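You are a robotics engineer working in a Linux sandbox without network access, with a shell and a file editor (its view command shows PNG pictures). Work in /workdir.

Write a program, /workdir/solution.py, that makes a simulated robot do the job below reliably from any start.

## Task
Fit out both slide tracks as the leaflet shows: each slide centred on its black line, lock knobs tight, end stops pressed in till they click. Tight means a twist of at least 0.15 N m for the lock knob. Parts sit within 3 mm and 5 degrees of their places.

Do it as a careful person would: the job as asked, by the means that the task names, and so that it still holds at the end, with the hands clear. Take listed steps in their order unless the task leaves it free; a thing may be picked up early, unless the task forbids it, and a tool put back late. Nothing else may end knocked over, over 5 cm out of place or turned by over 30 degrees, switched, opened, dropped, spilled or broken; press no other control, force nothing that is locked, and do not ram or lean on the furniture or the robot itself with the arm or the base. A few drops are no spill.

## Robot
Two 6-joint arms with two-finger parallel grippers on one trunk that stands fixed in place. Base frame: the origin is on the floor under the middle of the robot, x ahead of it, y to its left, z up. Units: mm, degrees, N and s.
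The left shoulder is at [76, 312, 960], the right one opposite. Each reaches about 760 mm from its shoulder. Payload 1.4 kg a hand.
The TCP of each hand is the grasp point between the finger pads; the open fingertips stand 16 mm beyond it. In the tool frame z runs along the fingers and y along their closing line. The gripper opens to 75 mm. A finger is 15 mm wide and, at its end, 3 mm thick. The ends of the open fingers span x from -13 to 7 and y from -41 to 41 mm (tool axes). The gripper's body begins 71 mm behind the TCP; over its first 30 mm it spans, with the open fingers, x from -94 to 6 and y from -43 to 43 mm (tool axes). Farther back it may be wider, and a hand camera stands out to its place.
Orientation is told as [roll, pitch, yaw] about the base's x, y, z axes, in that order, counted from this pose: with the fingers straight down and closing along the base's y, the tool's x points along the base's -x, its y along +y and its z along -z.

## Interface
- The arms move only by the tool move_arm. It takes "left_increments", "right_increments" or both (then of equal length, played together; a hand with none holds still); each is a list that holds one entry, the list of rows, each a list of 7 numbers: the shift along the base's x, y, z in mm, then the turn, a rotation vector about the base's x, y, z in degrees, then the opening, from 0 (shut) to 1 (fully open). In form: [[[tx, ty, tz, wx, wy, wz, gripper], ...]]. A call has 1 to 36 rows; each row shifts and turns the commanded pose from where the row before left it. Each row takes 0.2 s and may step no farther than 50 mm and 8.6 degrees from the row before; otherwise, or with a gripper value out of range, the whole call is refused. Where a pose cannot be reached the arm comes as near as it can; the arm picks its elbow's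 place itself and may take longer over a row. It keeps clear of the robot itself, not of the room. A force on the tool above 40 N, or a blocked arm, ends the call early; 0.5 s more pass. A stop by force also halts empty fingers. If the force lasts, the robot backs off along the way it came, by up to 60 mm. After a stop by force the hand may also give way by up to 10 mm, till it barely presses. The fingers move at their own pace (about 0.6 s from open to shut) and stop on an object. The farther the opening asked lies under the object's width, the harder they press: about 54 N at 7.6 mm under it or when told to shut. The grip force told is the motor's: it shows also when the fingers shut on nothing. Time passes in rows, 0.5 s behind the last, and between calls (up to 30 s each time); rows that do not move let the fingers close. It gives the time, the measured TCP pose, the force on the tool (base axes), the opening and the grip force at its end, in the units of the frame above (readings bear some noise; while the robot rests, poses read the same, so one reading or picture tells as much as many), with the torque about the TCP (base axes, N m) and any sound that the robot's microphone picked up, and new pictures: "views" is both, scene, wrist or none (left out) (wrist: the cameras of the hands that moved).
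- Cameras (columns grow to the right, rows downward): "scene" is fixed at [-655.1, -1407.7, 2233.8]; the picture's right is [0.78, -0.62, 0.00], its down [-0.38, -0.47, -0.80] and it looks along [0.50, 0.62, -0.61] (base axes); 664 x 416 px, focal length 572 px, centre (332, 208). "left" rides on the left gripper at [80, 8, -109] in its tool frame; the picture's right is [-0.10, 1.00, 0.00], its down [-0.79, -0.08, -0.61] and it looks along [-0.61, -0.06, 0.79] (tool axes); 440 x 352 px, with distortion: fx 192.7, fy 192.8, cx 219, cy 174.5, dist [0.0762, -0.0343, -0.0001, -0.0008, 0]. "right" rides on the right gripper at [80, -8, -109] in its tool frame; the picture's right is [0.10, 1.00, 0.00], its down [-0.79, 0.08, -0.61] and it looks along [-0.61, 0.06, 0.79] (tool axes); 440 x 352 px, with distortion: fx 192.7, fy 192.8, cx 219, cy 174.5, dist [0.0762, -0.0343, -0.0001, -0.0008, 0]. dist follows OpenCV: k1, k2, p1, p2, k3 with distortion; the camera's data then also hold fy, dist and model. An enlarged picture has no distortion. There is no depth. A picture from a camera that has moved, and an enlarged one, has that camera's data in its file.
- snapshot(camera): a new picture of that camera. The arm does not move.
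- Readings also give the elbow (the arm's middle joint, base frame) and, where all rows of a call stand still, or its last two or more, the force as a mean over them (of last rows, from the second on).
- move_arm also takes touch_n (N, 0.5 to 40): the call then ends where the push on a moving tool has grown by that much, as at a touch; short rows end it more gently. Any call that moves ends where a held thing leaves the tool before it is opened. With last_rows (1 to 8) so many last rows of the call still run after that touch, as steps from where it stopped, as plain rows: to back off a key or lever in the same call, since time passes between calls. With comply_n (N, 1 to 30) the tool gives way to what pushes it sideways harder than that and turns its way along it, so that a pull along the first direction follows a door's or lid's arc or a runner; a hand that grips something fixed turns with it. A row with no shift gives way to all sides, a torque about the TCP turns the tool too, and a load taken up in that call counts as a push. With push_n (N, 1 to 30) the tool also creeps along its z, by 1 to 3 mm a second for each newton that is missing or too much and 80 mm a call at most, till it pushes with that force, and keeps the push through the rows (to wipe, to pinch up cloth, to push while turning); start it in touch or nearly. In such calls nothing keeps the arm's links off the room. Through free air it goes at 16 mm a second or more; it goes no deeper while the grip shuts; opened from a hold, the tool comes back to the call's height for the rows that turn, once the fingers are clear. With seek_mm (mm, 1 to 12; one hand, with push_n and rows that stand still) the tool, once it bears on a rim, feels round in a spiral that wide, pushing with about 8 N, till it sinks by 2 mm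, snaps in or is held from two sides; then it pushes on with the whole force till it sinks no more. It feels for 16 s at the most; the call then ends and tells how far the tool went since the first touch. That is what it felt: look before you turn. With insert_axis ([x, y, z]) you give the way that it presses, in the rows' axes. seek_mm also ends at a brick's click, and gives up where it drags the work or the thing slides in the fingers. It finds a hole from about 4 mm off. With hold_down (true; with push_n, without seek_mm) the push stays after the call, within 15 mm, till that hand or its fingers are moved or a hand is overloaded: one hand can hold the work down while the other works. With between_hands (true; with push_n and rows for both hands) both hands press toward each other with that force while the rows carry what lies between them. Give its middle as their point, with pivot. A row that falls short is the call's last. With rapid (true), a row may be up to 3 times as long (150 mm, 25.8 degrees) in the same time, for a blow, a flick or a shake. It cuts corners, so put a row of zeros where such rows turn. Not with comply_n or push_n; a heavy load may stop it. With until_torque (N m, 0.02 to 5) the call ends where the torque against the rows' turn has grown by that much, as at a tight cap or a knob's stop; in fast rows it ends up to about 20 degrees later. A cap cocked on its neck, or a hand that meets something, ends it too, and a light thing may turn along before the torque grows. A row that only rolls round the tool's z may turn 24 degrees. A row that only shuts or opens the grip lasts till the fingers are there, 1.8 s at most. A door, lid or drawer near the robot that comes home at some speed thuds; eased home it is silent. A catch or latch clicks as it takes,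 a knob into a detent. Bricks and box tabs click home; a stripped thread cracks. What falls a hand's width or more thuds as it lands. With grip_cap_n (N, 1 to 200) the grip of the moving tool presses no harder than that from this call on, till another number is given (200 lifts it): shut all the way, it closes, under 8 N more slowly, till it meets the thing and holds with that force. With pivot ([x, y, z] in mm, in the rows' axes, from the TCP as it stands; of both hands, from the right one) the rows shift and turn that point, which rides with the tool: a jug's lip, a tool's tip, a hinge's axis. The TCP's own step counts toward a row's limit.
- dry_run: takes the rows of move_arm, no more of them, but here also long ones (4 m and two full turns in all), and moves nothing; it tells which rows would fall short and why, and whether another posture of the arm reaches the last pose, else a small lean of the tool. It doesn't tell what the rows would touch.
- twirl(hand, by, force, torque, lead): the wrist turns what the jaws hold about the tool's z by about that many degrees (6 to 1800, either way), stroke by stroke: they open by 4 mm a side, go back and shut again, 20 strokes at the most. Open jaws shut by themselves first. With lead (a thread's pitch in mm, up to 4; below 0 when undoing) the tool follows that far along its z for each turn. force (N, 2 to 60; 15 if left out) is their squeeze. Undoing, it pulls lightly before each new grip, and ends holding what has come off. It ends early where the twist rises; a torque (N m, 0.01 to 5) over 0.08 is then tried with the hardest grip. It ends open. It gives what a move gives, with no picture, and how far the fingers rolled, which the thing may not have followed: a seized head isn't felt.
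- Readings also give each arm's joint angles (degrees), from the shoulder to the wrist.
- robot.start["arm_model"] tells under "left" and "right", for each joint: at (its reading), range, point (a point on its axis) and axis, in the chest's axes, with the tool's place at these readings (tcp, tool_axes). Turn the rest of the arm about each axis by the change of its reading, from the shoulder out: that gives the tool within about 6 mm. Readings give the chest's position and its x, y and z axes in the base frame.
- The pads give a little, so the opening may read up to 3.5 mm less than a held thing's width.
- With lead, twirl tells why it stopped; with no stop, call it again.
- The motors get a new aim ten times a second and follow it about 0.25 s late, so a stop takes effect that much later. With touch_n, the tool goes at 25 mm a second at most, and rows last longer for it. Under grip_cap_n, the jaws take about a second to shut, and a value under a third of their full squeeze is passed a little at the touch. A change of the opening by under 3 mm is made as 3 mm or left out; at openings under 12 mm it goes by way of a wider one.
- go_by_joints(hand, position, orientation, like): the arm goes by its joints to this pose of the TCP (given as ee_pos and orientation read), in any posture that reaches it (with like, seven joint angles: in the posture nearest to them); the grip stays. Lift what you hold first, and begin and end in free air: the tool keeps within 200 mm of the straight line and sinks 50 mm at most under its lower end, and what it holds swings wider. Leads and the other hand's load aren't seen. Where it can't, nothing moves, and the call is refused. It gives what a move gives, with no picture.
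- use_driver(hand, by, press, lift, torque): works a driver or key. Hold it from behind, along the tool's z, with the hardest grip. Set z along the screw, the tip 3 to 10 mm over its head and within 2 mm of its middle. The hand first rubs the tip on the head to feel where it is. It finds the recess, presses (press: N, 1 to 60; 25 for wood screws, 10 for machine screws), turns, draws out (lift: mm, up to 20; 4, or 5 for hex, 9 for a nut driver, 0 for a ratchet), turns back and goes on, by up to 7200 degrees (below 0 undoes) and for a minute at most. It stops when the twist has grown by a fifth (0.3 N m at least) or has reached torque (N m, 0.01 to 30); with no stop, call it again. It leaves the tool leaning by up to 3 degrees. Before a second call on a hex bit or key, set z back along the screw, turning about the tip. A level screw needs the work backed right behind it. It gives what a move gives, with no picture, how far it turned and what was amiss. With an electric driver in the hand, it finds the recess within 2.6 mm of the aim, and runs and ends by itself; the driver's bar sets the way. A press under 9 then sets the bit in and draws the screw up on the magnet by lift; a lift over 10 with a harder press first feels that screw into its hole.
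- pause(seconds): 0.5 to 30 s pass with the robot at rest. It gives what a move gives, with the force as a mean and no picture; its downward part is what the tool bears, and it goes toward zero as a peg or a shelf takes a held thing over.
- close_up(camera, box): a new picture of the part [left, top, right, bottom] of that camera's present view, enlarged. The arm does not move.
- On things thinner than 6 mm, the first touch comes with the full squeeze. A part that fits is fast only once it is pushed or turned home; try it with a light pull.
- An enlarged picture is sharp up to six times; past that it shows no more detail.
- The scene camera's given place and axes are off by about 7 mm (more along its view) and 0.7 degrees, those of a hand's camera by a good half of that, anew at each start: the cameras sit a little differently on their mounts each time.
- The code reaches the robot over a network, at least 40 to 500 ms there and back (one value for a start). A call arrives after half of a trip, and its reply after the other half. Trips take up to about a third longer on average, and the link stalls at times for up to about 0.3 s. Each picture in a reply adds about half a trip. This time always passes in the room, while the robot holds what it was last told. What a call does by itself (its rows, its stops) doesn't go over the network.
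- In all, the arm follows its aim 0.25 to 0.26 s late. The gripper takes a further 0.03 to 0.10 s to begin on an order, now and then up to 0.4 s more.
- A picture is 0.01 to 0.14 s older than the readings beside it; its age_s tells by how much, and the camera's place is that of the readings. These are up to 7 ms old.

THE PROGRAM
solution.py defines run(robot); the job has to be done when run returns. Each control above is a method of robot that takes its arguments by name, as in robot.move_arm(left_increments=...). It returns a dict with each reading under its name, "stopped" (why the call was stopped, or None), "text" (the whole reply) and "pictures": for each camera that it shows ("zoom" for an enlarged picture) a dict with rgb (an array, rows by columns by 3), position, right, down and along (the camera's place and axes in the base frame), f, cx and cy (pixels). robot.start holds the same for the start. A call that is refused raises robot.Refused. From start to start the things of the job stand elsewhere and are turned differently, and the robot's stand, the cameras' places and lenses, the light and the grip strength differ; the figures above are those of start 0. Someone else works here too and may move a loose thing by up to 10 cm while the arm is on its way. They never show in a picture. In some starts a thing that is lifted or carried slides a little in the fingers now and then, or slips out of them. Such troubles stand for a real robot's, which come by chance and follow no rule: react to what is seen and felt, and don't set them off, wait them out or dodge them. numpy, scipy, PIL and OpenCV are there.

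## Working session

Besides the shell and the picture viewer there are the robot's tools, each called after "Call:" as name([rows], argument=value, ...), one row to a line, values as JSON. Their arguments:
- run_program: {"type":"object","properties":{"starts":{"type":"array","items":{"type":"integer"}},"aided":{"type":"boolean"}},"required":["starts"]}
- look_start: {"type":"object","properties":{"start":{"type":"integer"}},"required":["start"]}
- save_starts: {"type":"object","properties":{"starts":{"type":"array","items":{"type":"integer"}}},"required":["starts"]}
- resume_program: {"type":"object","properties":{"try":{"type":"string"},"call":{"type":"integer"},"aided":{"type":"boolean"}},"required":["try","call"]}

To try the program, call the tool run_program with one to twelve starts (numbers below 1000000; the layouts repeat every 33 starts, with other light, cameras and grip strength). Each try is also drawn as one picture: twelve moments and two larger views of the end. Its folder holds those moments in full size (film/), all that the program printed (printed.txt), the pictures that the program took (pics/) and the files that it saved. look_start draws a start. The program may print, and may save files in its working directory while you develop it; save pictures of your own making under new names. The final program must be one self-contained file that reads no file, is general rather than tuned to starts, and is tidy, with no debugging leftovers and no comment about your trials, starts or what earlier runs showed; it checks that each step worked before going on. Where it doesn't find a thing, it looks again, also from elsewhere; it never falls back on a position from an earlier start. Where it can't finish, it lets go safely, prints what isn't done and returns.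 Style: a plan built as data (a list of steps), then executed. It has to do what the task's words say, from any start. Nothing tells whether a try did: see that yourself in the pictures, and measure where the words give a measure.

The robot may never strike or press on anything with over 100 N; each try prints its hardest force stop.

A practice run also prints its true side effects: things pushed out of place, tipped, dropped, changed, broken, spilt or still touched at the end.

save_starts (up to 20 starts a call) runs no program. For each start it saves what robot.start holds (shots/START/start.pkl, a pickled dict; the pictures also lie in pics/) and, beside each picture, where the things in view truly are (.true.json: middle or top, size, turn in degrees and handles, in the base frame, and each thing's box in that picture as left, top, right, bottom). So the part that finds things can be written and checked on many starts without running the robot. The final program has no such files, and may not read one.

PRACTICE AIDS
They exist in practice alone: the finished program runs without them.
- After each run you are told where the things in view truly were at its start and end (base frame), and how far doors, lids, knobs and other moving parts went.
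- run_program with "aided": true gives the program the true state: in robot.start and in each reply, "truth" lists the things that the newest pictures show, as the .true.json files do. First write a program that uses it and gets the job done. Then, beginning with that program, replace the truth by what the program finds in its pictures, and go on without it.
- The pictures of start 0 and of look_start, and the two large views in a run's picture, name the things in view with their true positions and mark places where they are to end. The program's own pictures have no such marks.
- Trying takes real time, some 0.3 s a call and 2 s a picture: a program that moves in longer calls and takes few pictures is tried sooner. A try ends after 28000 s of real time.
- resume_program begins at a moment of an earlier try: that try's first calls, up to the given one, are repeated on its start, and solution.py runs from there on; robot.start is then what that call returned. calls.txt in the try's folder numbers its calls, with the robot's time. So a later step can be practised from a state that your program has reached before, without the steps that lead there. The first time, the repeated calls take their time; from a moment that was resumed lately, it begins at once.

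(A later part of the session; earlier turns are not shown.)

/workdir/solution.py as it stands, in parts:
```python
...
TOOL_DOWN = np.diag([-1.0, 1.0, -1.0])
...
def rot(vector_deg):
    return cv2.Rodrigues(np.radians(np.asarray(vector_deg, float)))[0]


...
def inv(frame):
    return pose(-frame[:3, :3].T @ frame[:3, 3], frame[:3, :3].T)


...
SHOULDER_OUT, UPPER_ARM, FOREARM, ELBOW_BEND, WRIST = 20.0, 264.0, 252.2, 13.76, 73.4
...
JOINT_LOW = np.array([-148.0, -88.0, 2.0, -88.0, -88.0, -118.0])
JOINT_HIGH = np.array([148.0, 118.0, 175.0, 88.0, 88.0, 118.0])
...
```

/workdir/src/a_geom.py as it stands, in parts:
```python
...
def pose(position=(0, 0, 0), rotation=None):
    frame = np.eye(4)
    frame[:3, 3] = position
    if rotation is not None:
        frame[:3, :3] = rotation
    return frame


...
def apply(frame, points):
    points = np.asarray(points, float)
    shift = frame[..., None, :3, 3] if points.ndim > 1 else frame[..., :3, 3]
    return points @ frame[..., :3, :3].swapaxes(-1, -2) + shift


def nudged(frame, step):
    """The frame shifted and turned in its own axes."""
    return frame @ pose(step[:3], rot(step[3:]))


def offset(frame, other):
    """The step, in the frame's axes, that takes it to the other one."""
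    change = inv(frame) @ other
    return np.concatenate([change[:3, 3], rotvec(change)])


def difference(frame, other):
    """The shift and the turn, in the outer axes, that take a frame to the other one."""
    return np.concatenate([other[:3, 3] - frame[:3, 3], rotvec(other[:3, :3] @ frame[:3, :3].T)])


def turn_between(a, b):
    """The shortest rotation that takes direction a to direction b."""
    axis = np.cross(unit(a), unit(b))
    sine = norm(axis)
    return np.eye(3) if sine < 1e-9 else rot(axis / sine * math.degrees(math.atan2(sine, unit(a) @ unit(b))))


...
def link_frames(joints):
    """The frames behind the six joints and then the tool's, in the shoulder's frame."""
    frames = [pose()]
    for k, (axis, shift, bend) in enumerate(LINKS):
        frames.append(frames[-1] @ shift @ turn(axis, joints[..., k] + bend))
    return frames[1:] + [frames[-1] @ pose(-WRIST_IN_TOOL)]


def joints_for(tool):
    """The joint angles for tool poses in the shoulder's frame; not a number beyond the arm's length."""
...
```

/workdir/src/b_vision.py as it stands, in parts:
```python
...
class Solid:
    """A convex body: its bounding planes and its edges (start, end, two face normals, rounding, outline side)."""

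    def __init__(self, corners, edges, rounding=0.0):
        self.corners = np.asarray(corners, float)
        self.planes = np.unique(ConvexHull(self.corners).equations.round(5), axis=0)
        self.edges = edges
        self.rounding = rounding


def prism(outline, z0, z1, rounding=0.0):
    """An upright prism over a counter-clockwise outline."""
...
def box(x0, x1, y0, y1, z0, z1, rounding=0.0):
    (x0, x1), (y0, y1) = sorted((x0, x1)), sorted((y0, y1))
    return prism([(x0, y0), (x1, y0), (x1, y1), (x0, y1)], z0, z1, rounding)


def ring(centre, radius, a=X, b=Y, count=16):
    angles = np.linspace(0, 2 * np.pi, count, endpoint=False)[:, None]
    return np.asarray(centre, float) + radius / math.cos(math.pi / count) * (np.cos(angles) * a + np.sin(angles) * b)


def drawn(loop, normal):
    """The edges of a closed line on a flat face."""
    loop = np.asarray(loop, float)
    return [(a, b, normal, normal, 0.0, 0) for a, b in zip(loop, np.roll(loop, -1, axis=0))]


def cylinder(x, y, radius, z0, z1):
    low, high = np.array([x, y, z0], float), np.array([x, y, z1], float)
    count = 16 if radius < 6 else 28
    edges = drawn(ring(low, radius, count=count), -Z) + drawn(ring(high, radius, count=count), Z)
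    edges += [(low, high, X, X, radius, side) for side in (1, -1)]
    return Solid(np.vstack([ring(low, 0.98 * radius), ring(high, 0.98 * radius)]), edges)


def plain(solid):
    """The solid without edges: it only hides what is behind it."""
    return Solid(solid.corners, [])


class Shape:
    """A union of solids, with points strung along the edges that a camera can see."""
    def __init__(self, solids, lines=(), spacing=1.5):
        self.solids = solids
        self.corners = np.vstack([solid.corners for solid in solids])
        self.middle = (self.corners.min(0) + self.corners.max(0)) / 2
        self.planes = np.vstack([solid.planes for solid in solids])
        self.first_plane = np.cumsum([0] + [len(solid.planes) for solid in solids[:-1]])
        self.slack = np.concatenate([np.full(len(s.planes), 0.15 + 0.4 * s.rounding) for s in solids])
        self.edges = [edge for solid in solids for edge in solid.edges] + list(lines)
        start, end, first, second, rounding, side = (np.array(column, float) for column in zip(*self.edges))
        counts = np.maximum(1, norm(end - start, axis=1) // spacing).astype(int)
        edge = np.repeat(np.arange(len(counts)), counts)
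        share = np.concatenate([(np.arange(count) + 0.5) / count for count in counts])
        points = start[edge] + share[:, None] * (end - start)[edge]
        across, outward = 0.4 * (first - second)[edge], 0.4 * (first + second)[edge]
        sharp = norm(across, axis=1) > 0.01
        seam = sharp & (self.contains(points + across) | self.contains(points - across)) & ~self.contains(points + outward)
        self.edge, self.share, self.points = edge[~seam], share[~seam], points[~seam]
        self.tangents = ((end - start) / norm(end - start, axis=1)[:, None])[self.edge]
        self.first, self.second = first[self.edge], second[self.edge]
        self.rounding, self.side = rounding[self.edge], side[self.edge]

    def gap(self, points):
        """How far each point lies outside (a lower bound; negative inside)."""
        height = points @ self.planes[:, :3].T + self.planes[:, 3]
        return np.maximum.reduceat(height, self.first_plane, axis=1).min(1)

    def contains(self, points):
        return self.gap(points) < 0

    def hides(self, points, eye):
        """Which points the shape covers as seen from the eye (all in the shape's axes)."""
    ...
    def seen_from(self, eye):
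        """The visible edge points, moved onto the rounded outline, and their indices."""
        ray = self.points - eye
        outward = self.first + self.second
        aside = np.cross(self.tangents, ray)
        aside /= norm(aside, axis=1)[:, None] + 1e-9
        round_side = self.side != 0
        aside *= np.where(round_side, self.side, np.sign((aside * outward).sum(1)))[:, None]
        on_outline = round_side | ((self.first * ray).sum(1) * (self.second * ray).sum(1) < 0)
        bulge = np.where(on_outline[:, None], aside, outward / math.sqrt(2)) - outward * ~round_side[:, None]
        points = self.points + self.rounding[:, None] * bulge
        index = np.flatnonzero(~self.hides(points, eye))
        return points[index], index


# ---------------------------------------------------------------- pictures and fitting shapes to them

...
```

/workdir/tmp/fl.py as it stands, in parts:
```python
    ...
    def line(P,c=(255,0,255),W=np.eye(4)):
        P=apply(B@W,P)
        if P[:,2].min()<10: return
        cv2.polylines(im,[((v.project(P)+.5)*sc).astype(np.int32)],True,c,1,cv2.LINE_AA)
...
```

View /workdir/tmp/a.png

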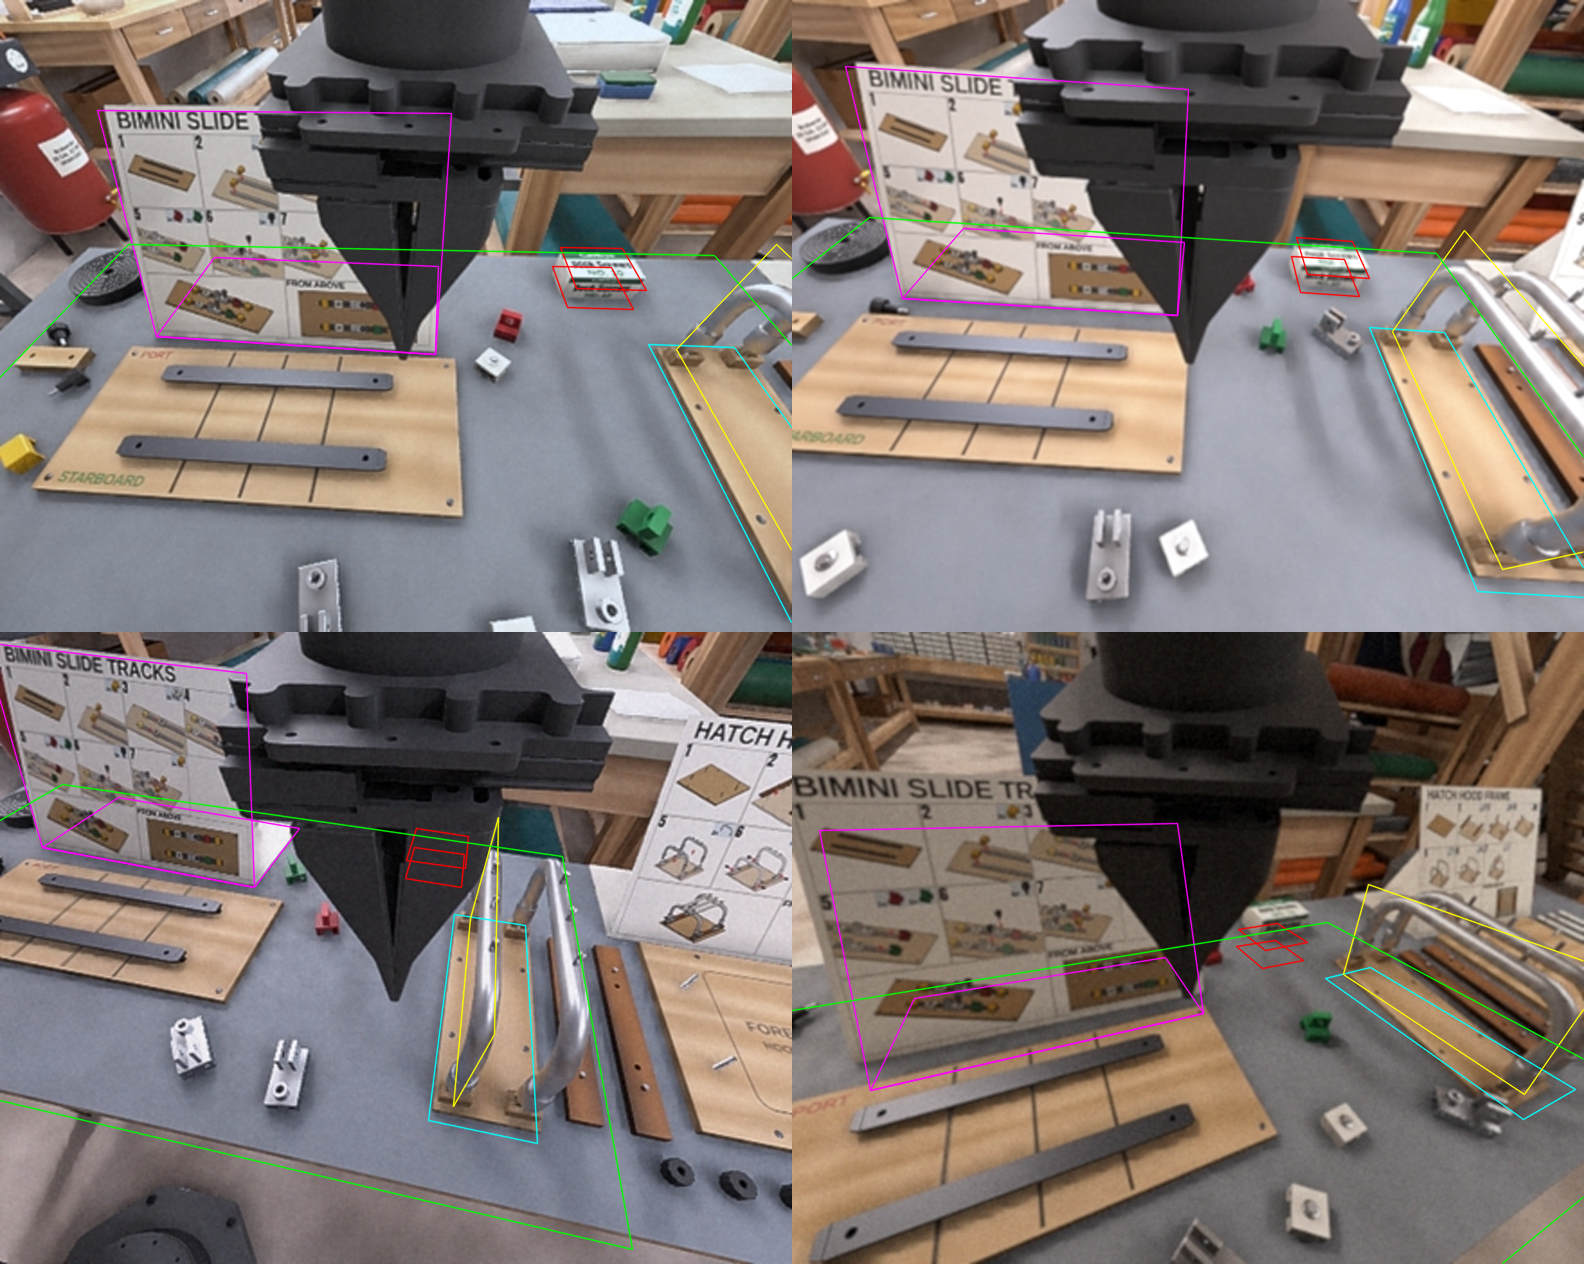

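View /workdir/tmp/b.png

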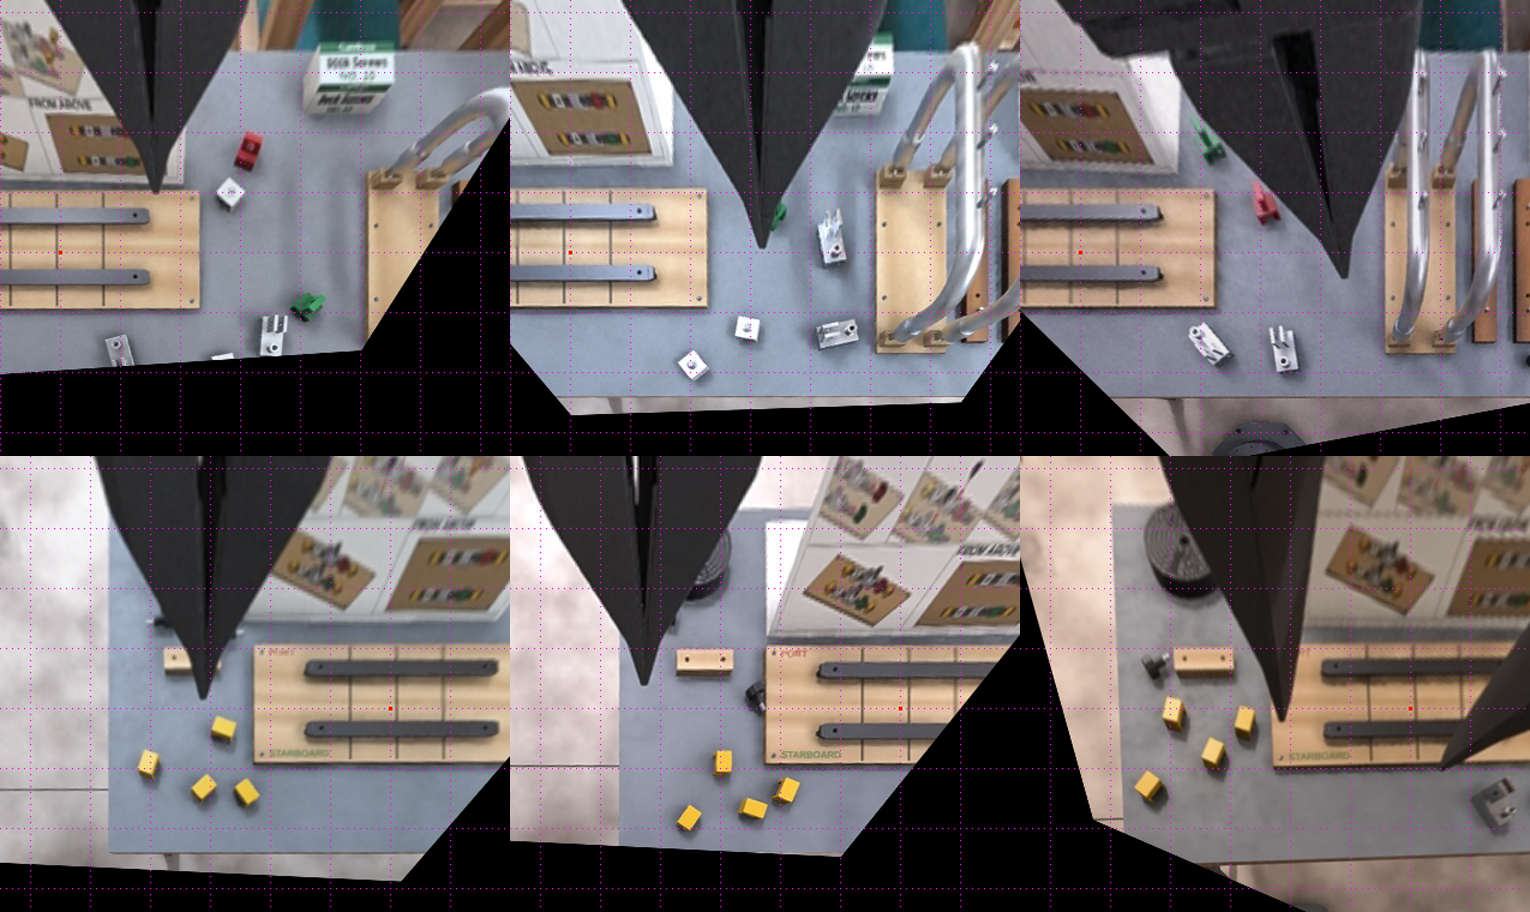

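```bash
cd /workdir; df -h /workdir | tail -1; python - <<'E'
s=open('/workdir/src/b_vision.py').read()
a=s.index('# ---------------------------------------------------------------- pictures and fitting')
s=s[:a]+'''# ---------------------------------------------------------------- pictures, and fitting shapes to them

FULL_PICTURE = (0, 0, 440, 352)


class View:
    """An undistorted picture. Covers are (shape, pose in the camera) pairs that may stand in front of things."""

    BINS = 8

    def __init__(self, picture, covers=()):
        self.rgb = np.ascontiguousarray(picture["rgb"], np.uint8)
        self.f = float(picture["f"])
        self.centre = np.array([picture["cx"], picture["cy"]], float) - 0.5
        self.size = np.array(self.rgb.shape[1::-1])
        self.covers = list(covers)
        smooth = cv2.GaussianBlur(np.sqrt(self.rgb.astype(np.float32) + 12) * 22, (0, 0), 0.8)
        self.gx = cv2.Scharr(smooth, cv2.CV_32F, 1, 0) / 32
        self.gy = cv2.Scharr(smooth, cv2.CV_32F, 0, 1) / 32
        self.slope = np.sqrt((self.gx ** 2 + self.gy ** 2).sum(2))
        self.grain = max(0.5, float(np.percentile(self.slope, 30)) * 1.15)
        self.responses = {}

    def project(self, points):
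        return points[..., :2] / np.maximum(points[..., 2:], 1.0) * self.f + self.centre

    def ray(self, pixel):
        return np.append((np.asarray(pixel) - self.centre) / self.f, 1.0)

    def shows(self, points, covers=()):
        """Which points (camera axes) are in the picture and not covered."""
        pixels = self.project(points)
        shown = (points[:, 2] > 15) & (pixels > 2).all(1) & (pixels < self.size - 3).all(1)
        for shape, frame in self.covers + list(covers):
            back = inv(frame)
            shown[shown] = ~shape.hides(apply(back, points[shown]), back[:3, 3])
        return shown

    def silhouette(self, placed):
        """A mask of the pixels that these (shape, pose in the camera) pairs fill."""
        mask = np.zeros(self.rgb.shape[:2], np.uint8)
        for shape, frame in placed:
            for solid in shape.solids:
                corners = apply(frame, solid.corners)
                if corners[:, 2].max() > 15:
                    cv2.fillConvexPoly(mask, cv2.convexHull(self.project(corners).round().astype(np.int32)), 1)
        return mask

    def outline(self, shape, frame, covers=()):
        """The visible edge points of a shape at this pose in the camera: in its axes, as pixels, and their normals."""
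        points, tangents = shape.seen_from(inv(frame)[:3, 3])
        placed = apply(frame, points)
        pixels = self.project(placed)
        along = self.project(placed + 0.1 * tangents @ frame[:3, :3].T) - pixels
        length = norm(along, axis=1)
        keep = self.shows(placed, covers) & (length * placed[:, 2] > 0.025 * self.f)
        return points[keep], pixels[keep], along[keep, ::-1] * [1, -1] / length[keep, None]

    def edges_near(self, pixels, normals, reach):
        """Offsets along each normal at which the picture has an edge of that direction, and their clearness."""
        steps = np.arange(-reach - 1, reach + 2, dtype=np.float32)
        grid = (pixels[:, None] + steps[None, :, None] * normals[:, None]).astype(np.float32)
        gx, gy = (cv2.remap(g, grid, None, cv2.INTER_CUBIC) for g in (self.gx, self.gy))
        nx, ny = normals[:, None, None, 0], normals[:, None, None, 1]
        across = norm(gx * nx + gy * ny, axis=2)
        along = norm(gx * ny - gy * nx, axis=2)[:, 1:-1]
        before, here, after = across[:, :-2], across[:, 1:-1], across[:, 2:]
        peak = (here > before) & (here >= after) & (here > 2.2 * along)
        offsets = steps[1:-1] + 0.5 * (after - before) / np.maximum(2 * here - before - after, 1e-6) * peak
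        return offsets, peak * np.clip((here / self.grain - 2) / 4, 0, 1)

    def response(self, shrink):
        """For each edge direction, a shrunken map of how near a clear edge of that direction is."""
        if shrink not in self.responses:
            maps = []
            for angle in np.arange(self.BINS) * np.pi / self.BINS:
                across = norm(self.gx * math.cos(angle) + self.gy * math.sin(angle), axis=2)
                along = norm(self.gy * math.cos(angle) - self.gx * math.sin(angle), axis=2)
                clear = np.clip(((across - 1.7 * along) / self.grain - 1.5) / 5, 0, 1).astype(np.float32)
                clear = cv2.dilate(clear, np.ones((shrink | 1, shrink | 1), np.uint8))
                maps.append(cv2.GaussianBlur(clear, (0, 0), 0.6 * shrink)[::shrink, ::shrink])
            maps = np.array(maps)
            self.responses[shrink] = maps - 0.6 * maps.mean(0)
        return self.responses[shrink]

    def best_swing(self, shape, frame, reach, covers=(), shrink=3):
        """The swing about the camera, of up to reach pixels, that brings a shape onto most edges; and its score."""
        _, pixels, normals = self.outline(shape, frame, covers)
        count = len(pixels)
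        if count < 12:
            return pose(), 0.0
        pixels, normals = pixels[::1 + count // 220], normals[::1 + count // 220]
        maps, reach = self.response(shrink), int(reach / shrink) + 1
        rows, columns = maps.shape[1:]
        bins = np.round(np.arctan2(normals[:, 1], normals[:, 0]) * self.BINS / np.pi).astype(int) % self.BINS
        total = np.zeros((2 * reach + 1, 2 * reach + 1), np.float32)
        for (u, v), k in zip((np.round(pixels / shrink).astype(int) - reach).tolist(), bins.tolist()):
            u0, v0, u1, v1 = max(u, 0), max(v, 0), min(u + 2 * reach + 1, columns), min(v + 2 * reach + 1, rows)
            total[v0 - v:v1 - v, u0 - u:u1 - u] += maps[k, v0:v1, u0:u1]
        shift = (np.array(np.unravel_index(total.argmax(), total.shape))[::-1] - reach) * shrink
        middle = pixels.mean(0)
        swing = turn_between(self.ray(middle), self.ray(middle + shift))
        return pose(rotation=swing), float(total.max()) / len(pixels) * count ** 0.3

    def colour_share(self, mask, colour):
        """The share of the masked pixels that have this colour."""
        hue, saturation, value = cv2.cvtColor(self.rgb, cv2.COLOR_RGB2HSV)[mask > 0].astype(float).T
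        if not len(hue):
            return 0.0
        if colour == "black":
            return float(np.mean(value < 0.62 * np.percentile(self.rgb.max(2), 65)))
        if colour == "pale":
            return float(np.mean((saturation < 100) & (value > 0.3 * np.median(self.rgb.max(2)))))
        middle, width, least = {"yellow": (24, 9, 140), "red": (178, 10, 105), "green": (70, 22, 80)}[colour]
        return float(np.mean((np.abs((hue - middle + 90) % 180 - 90) <= width) & (saturation > least)))


@dataclass
class Fit:
    frame: np.ndarray
    score: float = 0.0
    count: int = 0
    information: np.ndarray = field(default_factory=lambda: np.zeros((6, 6)))

    @property
    def merit(self):
        return (self.score - 0.3) * self.count ** 0.4


def spread(shift, angle, axes=np.eye(3)):
    """The covariance of a pose with these standard errors along and about the given axes."""
    both = np.kron(np.eye(2), axes)
    return both @ np.diag(np.concatenate([np.broadcast_to(shift, 3), np.broadcast_to(angle, 3)]) ** 2.0) @ both.T


def carried(frame, covariance):
    """A pose's covariance in a frame's own axes, told in the outer ones."""
    adjoint = np.kron(np.eye(2), frame[:3, :3])
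    adjoint[:3, 3:] = np.radians(np.cross(frame[:3, 3], frame[:3, :3].T).T)
    return adjoint @ covariance @ adjoint.T


def fit_shape(views, shape, frame, covariance, reaches=(8, 5, 3, 2), anchor=None, covers=()):
    """Refines a shape's pose in the camera so that its edges lie on those of the pictures (all from one place).

    The covariance, in the shape's axes, ties the pose to the anchor. The score is the share of the outline that
    found an edge.
    """
    anchor, prior = frame if anchor is None else anchor, inv(covariance)
    for reach in reaches:
        found = []
        for view in views:
            points, pixels, normals = view.outline(shape, frame, covers)
            if len(points):
                offsets, clearness = view.edges_near(pixels, normals, reach)
                targets = offsets + ((pixels - view.centre) * normals).sum(1)[:, None]
                found.append((points, normals * view.f, targets, clearness))
        if sum(len(item[0]) for item in found) < 12:
            return Fit(frame)
        points, normals, targets, clearness = (np.concatenate(column) for column in zip(*found))
        rows = np.arange(len(points))
        for width in np.geomspace(0.8 * reach, max(0.7, 0.25 * reach), 5):
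            placed = apply(frame, points)
            reading = (placed[:, :2] * normals).sum(1) / placed[:, 2]
            misses = targets - reading[:, None]
            weights = clearness / (1 + (misses / width) ** 2) ** 2
            pick = weights.argmax(1)
            miss, weight = misses[rows, pick], weights[rows, pick] / (2 * width) ** 2
            slope = (np.column_stack([normals, -reading]) / placed[:, 2:]) @ frame[:3, :3]
            jacobian = np.hstack([slope, np.radians(np.cross(points, slope))])
            information = (jacobian.T * weight) @ jacobian
            pull = (jacobian.T * weight) @ miss + prior @ offset(frame, anchor)
            frame = nudged(frame, np.linalg.solve(information + prior, pull))
    score = np.minimum(2 * clearness[rows, pick], 1) * (np.abs(miss) < 1.5)
    return Fit(frame, float(score.mean()), len(points), information)
'''
s=s.replace('''        """The visible edge points, moved onto the rounded outline, and their indices."""''','''        """The visible edge points, moved onto the rounded outline, and their directions."""''')
s=s.replace('''        index = np.flatnonzero(~self.hides(points, eye))
        return points[index], index''','''        visible = ~self.hides(points, eye)
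        return points[visible], self.tangents[visible]''')
s=s.replace('''    def gap(self, points):
        """How far each point lies outside (a lower bound; negative inside)."""
        height = points @ self.planes[:, :3].T + self.planes[:, 3]
        return np.maximum.reduceat(height, self.first_plane, axis=1).min(1)

    def contains(self, points):
        return self.gap(points) < 0
''','''    def contains(self, points):
        height = points @ self.planes[:, :3].T + self.planes[:, 3]
        return np.maximum.reduceat(height, self.first_plane, axis=1).min(1) < 0
''')
s=s.replace('''        self.edges = [edge for solid in solids for edge in solid.edges] + list(lines)
        start, end, first, second, rounding, side = (np.array(column, float) for column in zip(*self.edges))
''','''        edges = [edge for solid in solids for edge in solid.edges] + list(lines)
        if edges:
            self.string_points(edges, spacing)

    def string_points(self, edges, spacing):
        start, end, first, second, rounding, side = (np.array(column, float) for column in zip(*edges))
''')
s=s.replace('''        self.edge, self.share, self.points = edge[~seam], share[~seam], points[~seam]
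        self.tangents = ((end - start) / norm(end - start, axis=1)[:, None])[self.edge]
        self.first, self.second = first[self.edge], second[self.edge]
        self.rounding, self.side = rounding[self.edge], side[self.edge]
''','''        edge, self.points = edge[~seam], points[~seam]
        self.tangents = ((end - start) / norm(end - start, axis=1)[:, None])[edge]
        self.first, self.second, self.rounding, self.side = first[edge], second[edge], rounding[edge], side[edge]
''')
s=s.replace('def __init__(self, corners, edges, rounding=0.0):','def __init__(self, corners, edges=(), rounding=0.0):').replace('return Solid(solid.corners, [])','return Solid(solid.corners)')
s=s.replace('''def drawn(loop, normal):
    """The edges of a closed line on a flat face."""
    loop = np.asarray(loop, float)
    return [(a, b, normal, normal, 0.0, 0) for a, b in zip(loop, np.roll(loop, -1, axis=0))]''','''def stroke(start, end, normal=Z):
    return np.asarray(start, float), np.asarray(end, float), normal, normal, 0.0, 0


def drawn(loop, normal):
    """The edges of a closed line on a flat face."""
    return [stroke(a, b, normal) for a, b in zip(loop, np.roll(loop, -1, axis=0))]''')
open('/workdir/src/b_vision.py','w').write(s)
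E
cat > src/c_models.py <<'E'


# ---------------------------------------------------------------- the bench and the parts

BENCH = -12.0
BENCH_LOW, BENCH_HIGH = np.array([-240.0, -640.0]), np.array([335.0, 468.0])
BOARD_HALF = np.array([95.0, 230.0])
TRACK_X, TRACK_TOP, TRACK_END, STOP_Y = 48.0, 12.0, 150.0, 128.0
BOSS = np.array([18.6, 0.0, 31.5])
PIN_TIP = np.array([0.0, 0.0, -35.0])
SIDES = (1, -1)


def board_shape():
    solids, lines = [box(-95, 95, -230, 230, BENCH, 0)], []
    for x in (TRACK_X, -TRACK_X):
        solids += [box(x - 12, x + 12, -141.5, 141.5, 7, TRACK_TOP), plain(box(x - 5, x + 5, -141.5, 141.5, 0, 7))]
        for s in SIDES:
            nose = [(12, 141.5), (9, TRACK_END), (-9, TRACK_END), (-12, 141.5)]
            solids.append(prism([(x + s * across, s * along) for across, along in nose], 7, TRACK_TOP))
            lines += drawn(ring((x, s * STOP_Y, TRACK_TOP), 3.5, count=12), Z)
    for y in (-75, 0, 75):
        lines += drawn([(-91, y - 2, 0), (91, y - 2, 0), (91, y + 2, 0), (-91, y + 2, 0)], Z)
    return Shape(solids, lines, spacing=3.5)


def runner(length):
    """The C-shaped body that every slide has."""
    return [box(-length, length, -17, 17, 12.8, 18, 0.5)] + [
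        solid for s in SIDES for solid in (box(-length, length, s * 12.45, s * 17, 6.2, 12.8, 0.5),
                                           box(-length, length, s * 6.5, s * 17, 0, 6.2, 0.5))]


BOARD = board_shape()
SNAP = Shape(runner(16) + [cylinder(0, 0, 4, 21.8, 25), plain(cylinder(0, 0, 5, 18, 21.8))],
             drawn(ring((0, 0, 18.3), 8.1), Z))
EYE = Shape(runner(16) + [box(-14, 14, -5, 5, 18, 40, 0.5)],
            [edge for s in SIDES for edge in drawn(ring((0, s * 5, 29), 6.7, X, Z), s * Y)])
CAR = Shape(runner(31) + [box(-29.2, -5.4, s * 4.6, s * 9.5, 18, 44.3, 0.5) for s in SIDES]
            + [cylinder(BOSS[0], 0, 7.6, 18, BOSS[2])],
            [edge for s in SIDES for edge in drawn(ring((-17.5, s * 9.5, 33.7), 3.5, X, Z), s * Y)]
            + drawn(ring(BOSS, 4.3), Z))
STOP = Shape([box(-12, 12, -17, 17, 12.3, 23.2, 2)] + [box(-12, 12, s * 12.6, s * 17, 0, 12.3, 0.7) for s in SIDES])
KNOB = Shape([cylinder(0, 0, 12.8, -7, 7), cylinder(0, 0, 6, -23.5, -7), cylinder(0, 0, 3, PIN_TIP[2], -23.5)])

HOOD_FRAME = [box(-168, 142, -624, -509, BENCH, 24), box(-170, 130, -640, -513, BENCH, 176)]
NEXT_JOB = [box(-240, 335, -900, -624, BENCH, 40), box(60, 335, -900, -690, BENCH, 260)]
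SCREW_BOX, WEBBING, KNOB_BLOCK = box(228, 295, -514, -406, BENCH, 30), cylinder(240, 350, 62, BENCH, 14), \
    box(53, 87, 282, 375, BENCH, 5)
FURNITURE = Shape([plain(solid) for solid in HOOD_FRAME + NEXT_JOB + [SCREW_BOX, WEBBING, KNOB_BLOCK]])
ROBOT_DECK = Shape([plain(box(-100, 170, -460, 460, 833, 905))])


def leaflet_shape(margin):
    """The leaning leaflet as a ramp of slabs, with the edges of its face."""
    xs = np.linspace(-96, 37, 14)
    solids = [box(a - margin, 96 + margin, -210 - margin, 210 + margin, 0, (b + 96) * 2) for a, b in zip(xs, xs[1:])]
    return Shape([plain(solid) for solid in solids])


LEAFLET, LEAFLET_ANYWHERE = leaflet_shape(4), leaflet_shape(60)
LEAFLET_FACE = Shape([plain(box(0, 1, 0, 1, -2, -1))],
                     drawn([(-96, -210, 0), (37, -210, 265), (37, 210, 265), (-96, 210, 0)], -X), spacing=6)


# ---------------------------------------------------------------- the gripper, in the tool's axes

OPEN, SHUT = 75.0, -2.1
PAD = np.array([0.0, 0.0, 9.0])
FINGER_SECTIONS = [(16, -7, 2.7), (-12, -30, 7.5), (-45, -58, 21.1), (-60, -94, 28), (-71, -94, 28)]


def finger_shape(side):
    """One finger with its pad at y = 0, a little oversize. A section is (z, x of its back, thickness)."""
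    rings = [[(x, side * y, z + 0.6) for x in (back - 0.6, 7) for y in (-0.6, thick + 0.6)]
             for z, back, thick in FINGER_SECTIONS]
    return Shape([Solid(a + b) for a, b in zip(rings, rings[1:])])


def finger_edges(gap):
    """The fingers' outline as the hand's own camera sees it."""
    lines = [((6, 3.1, 13), (6.1, 7, -9.5)), ((6.1, 8.5, -14.5), (6.4, 19, -40)), ((5.5, 0.9, 16), (5.8, 1.9, 16))]
    if gap > 5:
        lines += [((3, 0.1, 15.7), (-4.6, -0.15, 14.8)), ((-10.2, -0.1, 10.9), (-35.3, 1.05, -18.3))]
    return Shape([plain(box(-91, -90, 0, 1, -91, -90))],
                 [stroke(*(np.add(ends, Y * gap / 2) * [1, s, 1]), X) for ends in lines for s in SIDES], spacing=0.9)


FINGERS = {side: finger_shape(side) for side in SIDES}
PALM = Shape([plain(box(-94, 11, -48, 48, -101, -70)), plain(cylinder(-44, 0, 32, -170, -101))])
TIP_POINTS = np.array([(x, y, z) for z, back, thick in ((16, -6, 2.7), (9, -12, 3.9), (2, -18, 5.1), (-5, -24, 6.3))
                       for x in np.linspace(back, 6, 5) for y in (0, thick)])
FINGER_POINTS = np.array([(x, y, z) for z, back, thick in ((-16, -33, 9), (-30, -45, 15), (-45, -58, 21), (-60, -94, 28))
                          for x in np.linspace(back, 6, 3 - z // 15) for y in (0, thick)])
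PALM_POINTS = np.array(list(itertools.product(np.linspace(-94, 6, 7), np.linspace(-43, 43, 6), (-71, -101))))
BOOM_POINTS = np.linspace((0, 0, -125), (70, 0, -122), 6)
CAMERA_POINTS = np.array([(88, 8, -119), (88, -8, -119)])


def gripper(gap):
    return [(FINGERS[s], pose(Y * s * gap / 2)) for s in SIDES] + [(PALM, pose())]


class Terrain:
    """The height of everything on the bench, on a grid."""

    CELL, CORNER, SIZE = 2.0, np.array([-640.0, -900.0]), np.array([560, 820])

    def __init__(self, placed):
        self.maps = {0: np.full(self.SIZE, BENCH, np.float32)}
        bodies = [apply(frame, solid.corners) for shape, frame in placed for solid in shape.solids]
        for corners in sorted(bodies, key=lambda corners: corners[:, 2].max()):
            cells = ((corners[:, :2] - self.CORNER) / self.CELL * 16)[:, ::-1].astype(np.int32)
            cv2.fillConvexPoly(self.maps[0], cv2.convexHull(np.ascontiguousarray(cells)), float(corners[:, 2].max()), shift=4)

    def height(self, points, radius=0):
        """The greatest height within the radius of each point."""
        if radius not in self.maps:
            size = 2 * int(radius / self.CELL) + 1
            kernel = cv2.getStructuringElement(cv2.MORPH_ELLIPSE if radius < 20 else cv2.MORPH_RECT, (size, size))
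            self.maps[radius] = cv2.dilate(self.maps[0], kernel)
        cells = np.clip(((points[..., :2] - self.CORNER) / self.CELL + 0.5).astype(int), 0, self.SIZE - 1)
        return self.maps[radius][cells[..., 0], cells[..., 1]]

    def headroom(self, points, radius, margin=0):
        """How far balls of that radius (last but one axis) could sink, keeping a margin to the sides."""
        return (points[..., 2] - radius - self.height(points, radius + margin)).min(-1)
E
cat > src/d_arm.py <<'E'


# ---------------------------------------------------------------- one arm: its errors, its moves and its camera

class Trouble(Exception):
    """Something went other than planned; a new look may mend it."""


JOINT_LAG = np.array([0.3, 0.7, 0.55, 0.35, 0.4, 0.4])
ERROR_SIZES = np.array([2.0] * 6 + [30.0] * 3 + [1.5, 1.5, 4.0] + [1.0] * 3 + [0.4] * 3)
POSE_NOISE = spread(0.5, 0.1)


def camera_pose(picture):
    left, _, right = np.linalg.svd(np.array([picture["right"], picture["down"], picture["along"]]).T)
    return pose(picture["position"], left @ right)


def rows_through(aims, pace, grip):
    """The rows of move_arm that lead through these joint angles, at most pace mm each."""
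    rows = []
    for start, end in zip(aims, aims[1:]):
        count = int(np.abs(end - start).max() // 8) + 1
        while np.abs(end - start).max() > 1e-6:
            tools = link_frames(np.linspace(start, end, count + 1))[-1]
            steps = np.array([difference(a, b) for a, b in zip(tools, tools[1:])])
            excess = max(norm(steps[:, :3], axis=1).max() / pace, norm(steps[:, 3:], axis=1).max() / min(8.2, pace / 3))
            if excess <= 1:
                rows += [step + [grip] for step in steps.tolist()]
                break
            count = max(count + 1, int(count * excess))
    return rows


class Arm:
    def __init__(self, robot, hand):
        self.robot, self.hand = robot, hand
        self.side = 1 if hand == "left" else -1
        self.read(robot.start)
        self.told_mount = inv(SHOULDER[hand] @ link_frames(self.joints)[-1]) @ camera_pose(robot.start["pictures"][hand])
        self.mount = self.told_mount
        self.base, self.errors, self.mend, self.sightings = SHOULDER[hand], np.zeros(18), pose(), []
        self.aim, self.in_step = self.joints, False
        self.lag = np.array([JOINT_LAG, -JOINT_LAG])
        self.opening = OPEN

    def read(self, reply):
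        turned = Rotation.from_euler("xyz", reply[self.hand + "_orientation"], degrees=True).as_matrix()
        self.joints = joints_for(inv(SHOULDER[self.hand]) @ pose(reply[self.hand + "_ee_pos"], turned) @ TOOL_DOWN)
        self.gap = reply[self.hand + "_finger_gap"]
        self.reply = reply

    # Where the arm truly is. Its errors are six joint offsets, a step of its base and a step of its tool;
    # the mend is what the latest look showed beyond these.

    def frames(self, joints, errors=None):
        base, errors = (self.mend @ self.base, self.errors) if errors is None else (self.base, errors)
        frames = [nudged(base, errors[6:12]) @ frame for frame in link_frames(joints + errors[:6])]
        return frames[:-1] + [nudged(frames[-1], errors[12:])]

    @property
    def tool(self):
        return self.frames(self.joints)[-1]

    @property
    def camera(self):
        return self.tool @ self.mount

    def solve(self, tools):
        base = nudged(self.mend @ self.base, self.errors[6:12])
        return joints_for(inv(base) @ tools @ inv(nudged(pose(), self.errors[12:]))) - self.errors[:6]

    def strain(self, joints):
        """A cost for being near a joint's limit or full stretch; infinite where there is no room to work."""
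        room = np.minimum(joints - JOINT_LOW, JOINT_HIGH - joints).min(-1)
        bend = joints[..., 2] - ELBOW_BEND + min(self.errors[2], 0)
        cost = np.maximum(12 - room, 0) * 0.15 + np.maximum(50 - bend, 0) ** 2 / 300 + np.maximum(bend - 125, 0) * 0.1
        return np.where((room > 3) & (bend > 14), cost, np.inf)

    def headroom(self, terrain, joints, gaps, load=None, margin=0):
        """How far the arm could sink from each of these postures, with the load's points (tool axes) in the hand."""
        frames = self.frames(joints)
        tool = frames[-1]
        aside = (tool[:, :3, 1] * np.reshape(gaps, (-1, 1)) / 2)[:, None]
        groups = [(apply(tool, points * [1, s, 1]) + s * aside, radius)
                  for points, radius in ((TIP_POINTS, 2), (FINGER_POINTS, 6)) for s in SIDES]
        groups += [(apply(tool, PALM_POINTS), 8), (apply(tool, BOOM_POINTS), 12), (apply(tool, CAMERA_POINTS), 18),
                   (apply(frames[5], [(0, 0, 50), (0, 0, 0)]), 36), (apply(frames[3], [(0, 0, 0), (70, 0, 73)]), 44),
                   (apply(frames[2], [(0, 0, 130), (0, 0, 190)]), 44)]
        if load is not None:
            groups.append((apply(tool, load), 2))
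        return np.min([terrain.headroom(points, radius, margin) for points, radius in groups], axis=0)

    # Learning the errors from pictures.

    def learn(self):
        """Fits the errors to all sightings: (joints, the camera's pose as seen, its covariance)."""
        joints = np.array([sighting[0] for sighting in self.sightings])
        back = inv(np.array([sighting[1] for sighting in self.sightings]))
        weights = np.linalg.cholesky(inv(np.array([sighting[2] for sighting in self.sightings]) + POSE_NOISE))

        def misses(errors):
            change = back @ self.frames(joints, errors)[-1] @ self.mount
            steps = np.hstack([change[:, :3, 3], Rotation.from_matrix(change[:, :3, :3]).as_rotvec(degrees=True)])
            return np.einsum("nij,ni->nj", weights, steps)

        for _ in range(4):
            miss = misses(self.errors)
            trust = np.repeat(1 / (1 + (miss ** 2).sum(1) / 25), 6)
            slope = np.array([(misses(self.errors + 0.01 * step) - miss).ravel() / 0.01 for step in np.eye(18)])
            self.information = (slope * trust) @ slope.T + np.diag(ERROR_SIZES ** -2)
            self.errors = self.errors - np.linalg.solve(
                self.information, (slope * trust) @ miss.ravel() + self.errors / ERROR_SIZES ** 2)
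        self.mend = pose()

    def doubt(self):
        """The covariance of the camera's present pose, in its own axes."""
        cameras = [self.frames(self.joints, self.errors + 0.01 * step)[-1] @ self.mount for step in np.eye(19, 18)]
        slope = np.array([offset(cameras[-1], camera) / 0.01 for camera in cameras[:-1]])
        return slope.T @ inv(self.information) @ slope + POSE_NOISE

    def find_fingers(self):
        """Finds how the camera sits on the gripper from the outline of the open and the shut fingers."""
        anchor, covariance = inv(self.told_mount), spread(4, 0.35)
        frame = anchor
        for gap in (SHUT, OPEN):
            self.grip(max(gap, 0))
            view, edges = self.picture((120, 110, 320, 270), covered=False), finger_edges(gap)
            if gap == SHUT:
                frame = view.best_swing(edges, frame, 30)[0] @ frame
            fit = fit_shape([view], edges, frame, covariance, (10, 7, 4, 2, 2), anchor)
            if fit.score < 0.55:
                return False
            anchor = frame = fit.frame
            covariance = inv(inv(covariance) + fit.information) + spread(0.1, 0.02)
        self.mount = inv(frame)
        return True

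    def picture(self, area=FULL_PICTURE, covered=True):
        picture = self.robot.close_up(camera=self.hand, box=[float(edge) for edge in area])["pictures"]["zoom"]
        self.joints = joints_for(inv(SHOULDER[self.hand]) @ camera_pose(picture) @ inv(self.told_mount))
        return View(picture, [(shape, inv(self.mount) @ frame) for shape, frame in gripper(self.gap) if covered])

    def close_up(self, point, radius):
        """A picture of what lies within the radius of a point."""
        x, y, depth = apply(inv(self.camera), point)
        depth = max(depth, 40.0)
        half = np.clip(193 * radius * math.hypot(x, y, depth) / depth ** 2, 30, 176) * np.array([1.25, 1])
        middle = np.clip(np.array([x, y]) / depth * 193 + (219, 174.5), half, FULL_PICTURE[2:] - half)
        return self.picture([*(middle - half), *(middle + half)])

    # Moving. Each joint comes to rest short of its aim, so the aims lie that much beyond the goals.

    def send(self, rows, **options):
        for first in range(0, len(rows), 36):
            reply = self.robot.move_arm(**{self.hand + "_increments": [rows[first:first + 36]]}, **options)
            self.read(reply)
            if reply["stopped"] or any("out of reach" in key for key in reply):
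                self.aim, self.in_step = self.joints, False
                return False
        return True

    def still(self, count=1):
        return [[0.0] * 6 + [self.opening / OPEN]] * count

    def grip(self, opening, **options):
        self.opening = float(np.clip(opening, 0, OPEN))
        return self.send(self.still(2), **options)

    def get_in_step(self):
        """After a call that ended early the robot's aim is unknown; this sets it anew. The hand must be in free air."""
        if not self.in_step:
            tool = SHOULDER[self.hand] @ link_frames(self.joints)[-1] @ TOOL_DOWN
            turned = Rotation.from_matrix(tool[:3, :3]).as_euler("xyz", degrees=True)
            self.aim, self.in_step = self.joints, True
            self.read(self.robot.go_by_joints(hand=self.hand, position=tool[:3, 3].tolist(), orientation=turned.tolist(),
                                              like=list(self.reply[self.hand + "_joint angles"])))

    def drive(self, path, pace=40.0, free=True, **options):
        """Goes through a list of postures. In free air, what it misses the last one by improves the next aims."""
        if not np.isfinite(path).all():
            raise Trouble("a place is out of reach")
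        aims, here = [self.aim], self.joints
        for goal in path:
            way = np.clip((goal - here) / 0.12, -1, 1)
            lag = np.where(way > 0, self.lag[0], self.lag[1]) * np.abs(way)
            if np.abs(here + lag - aims[-1]).max() > 0.3 and np.abs(goal - here).max() > 0.6:
                aims.append(here + lag)
            aims.append(goal + lag)
            here = goal
        aims = np.clip(aims, JOINT_LOW + [0, 0, 16, 0, 0, 0], JOINT_HIGH)
        rows = rows_through(aims, pace, self.opening / OPEN)
        if rows and norm(rows[-1][:3]) > 8:
            rows[-1:] = [[share * step for step in rows[-1][:6]] + rows[-1][6:] for share in (0.7, 0.3)]
        self.aim = aims[-1]
        if not self.send(rows + self.still(), **options):
            return False
        if free:
            self.lag += 0.6 * (here - self.joints) * np.array([way > 0.5, way < -0.5])
            self.lag = np.clip(self.lag, -4 * JOINT_LAG, 4 * JOINT_LAG)
        return True

    def glide(self, goal, pace=15.0, free=True, **options):
        """Takes the tool to a pose in a straight line."""
        start = self.tool
        step = difference(start, goal)
        shares = np.linspace(0, 1, int(max(norm(step[:3]) / 30, norm(step[3:]) / 8)) + 2)[1:]
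        tools = np.array([pose(start[:3, 3] + s * step[:3], rot(s * step[3:]) @ start[:3, :3]) for s in shares])
        if not self.drive(self.solve(tools), pace, free, **options):
            raise Trouble(f"the {self.hand} arm was stopped: {self.reply['stopped'] or 'out of reach'}")

    def settle(self, goal, tolerance, point=PAD, tries=6):
        """Glides to a pose and corrects till a point of the tool is within the tolerance (per axis) of its place."""
        for _ in range(tries):
            self.glide(goal)
            if (np.abs(apply(goal, point) - apply(self.tool, point)) <= tolerance).all():
                return True
        return False
E
```

```text
/dev/vda        252G  1.7G   80G   3% /
```

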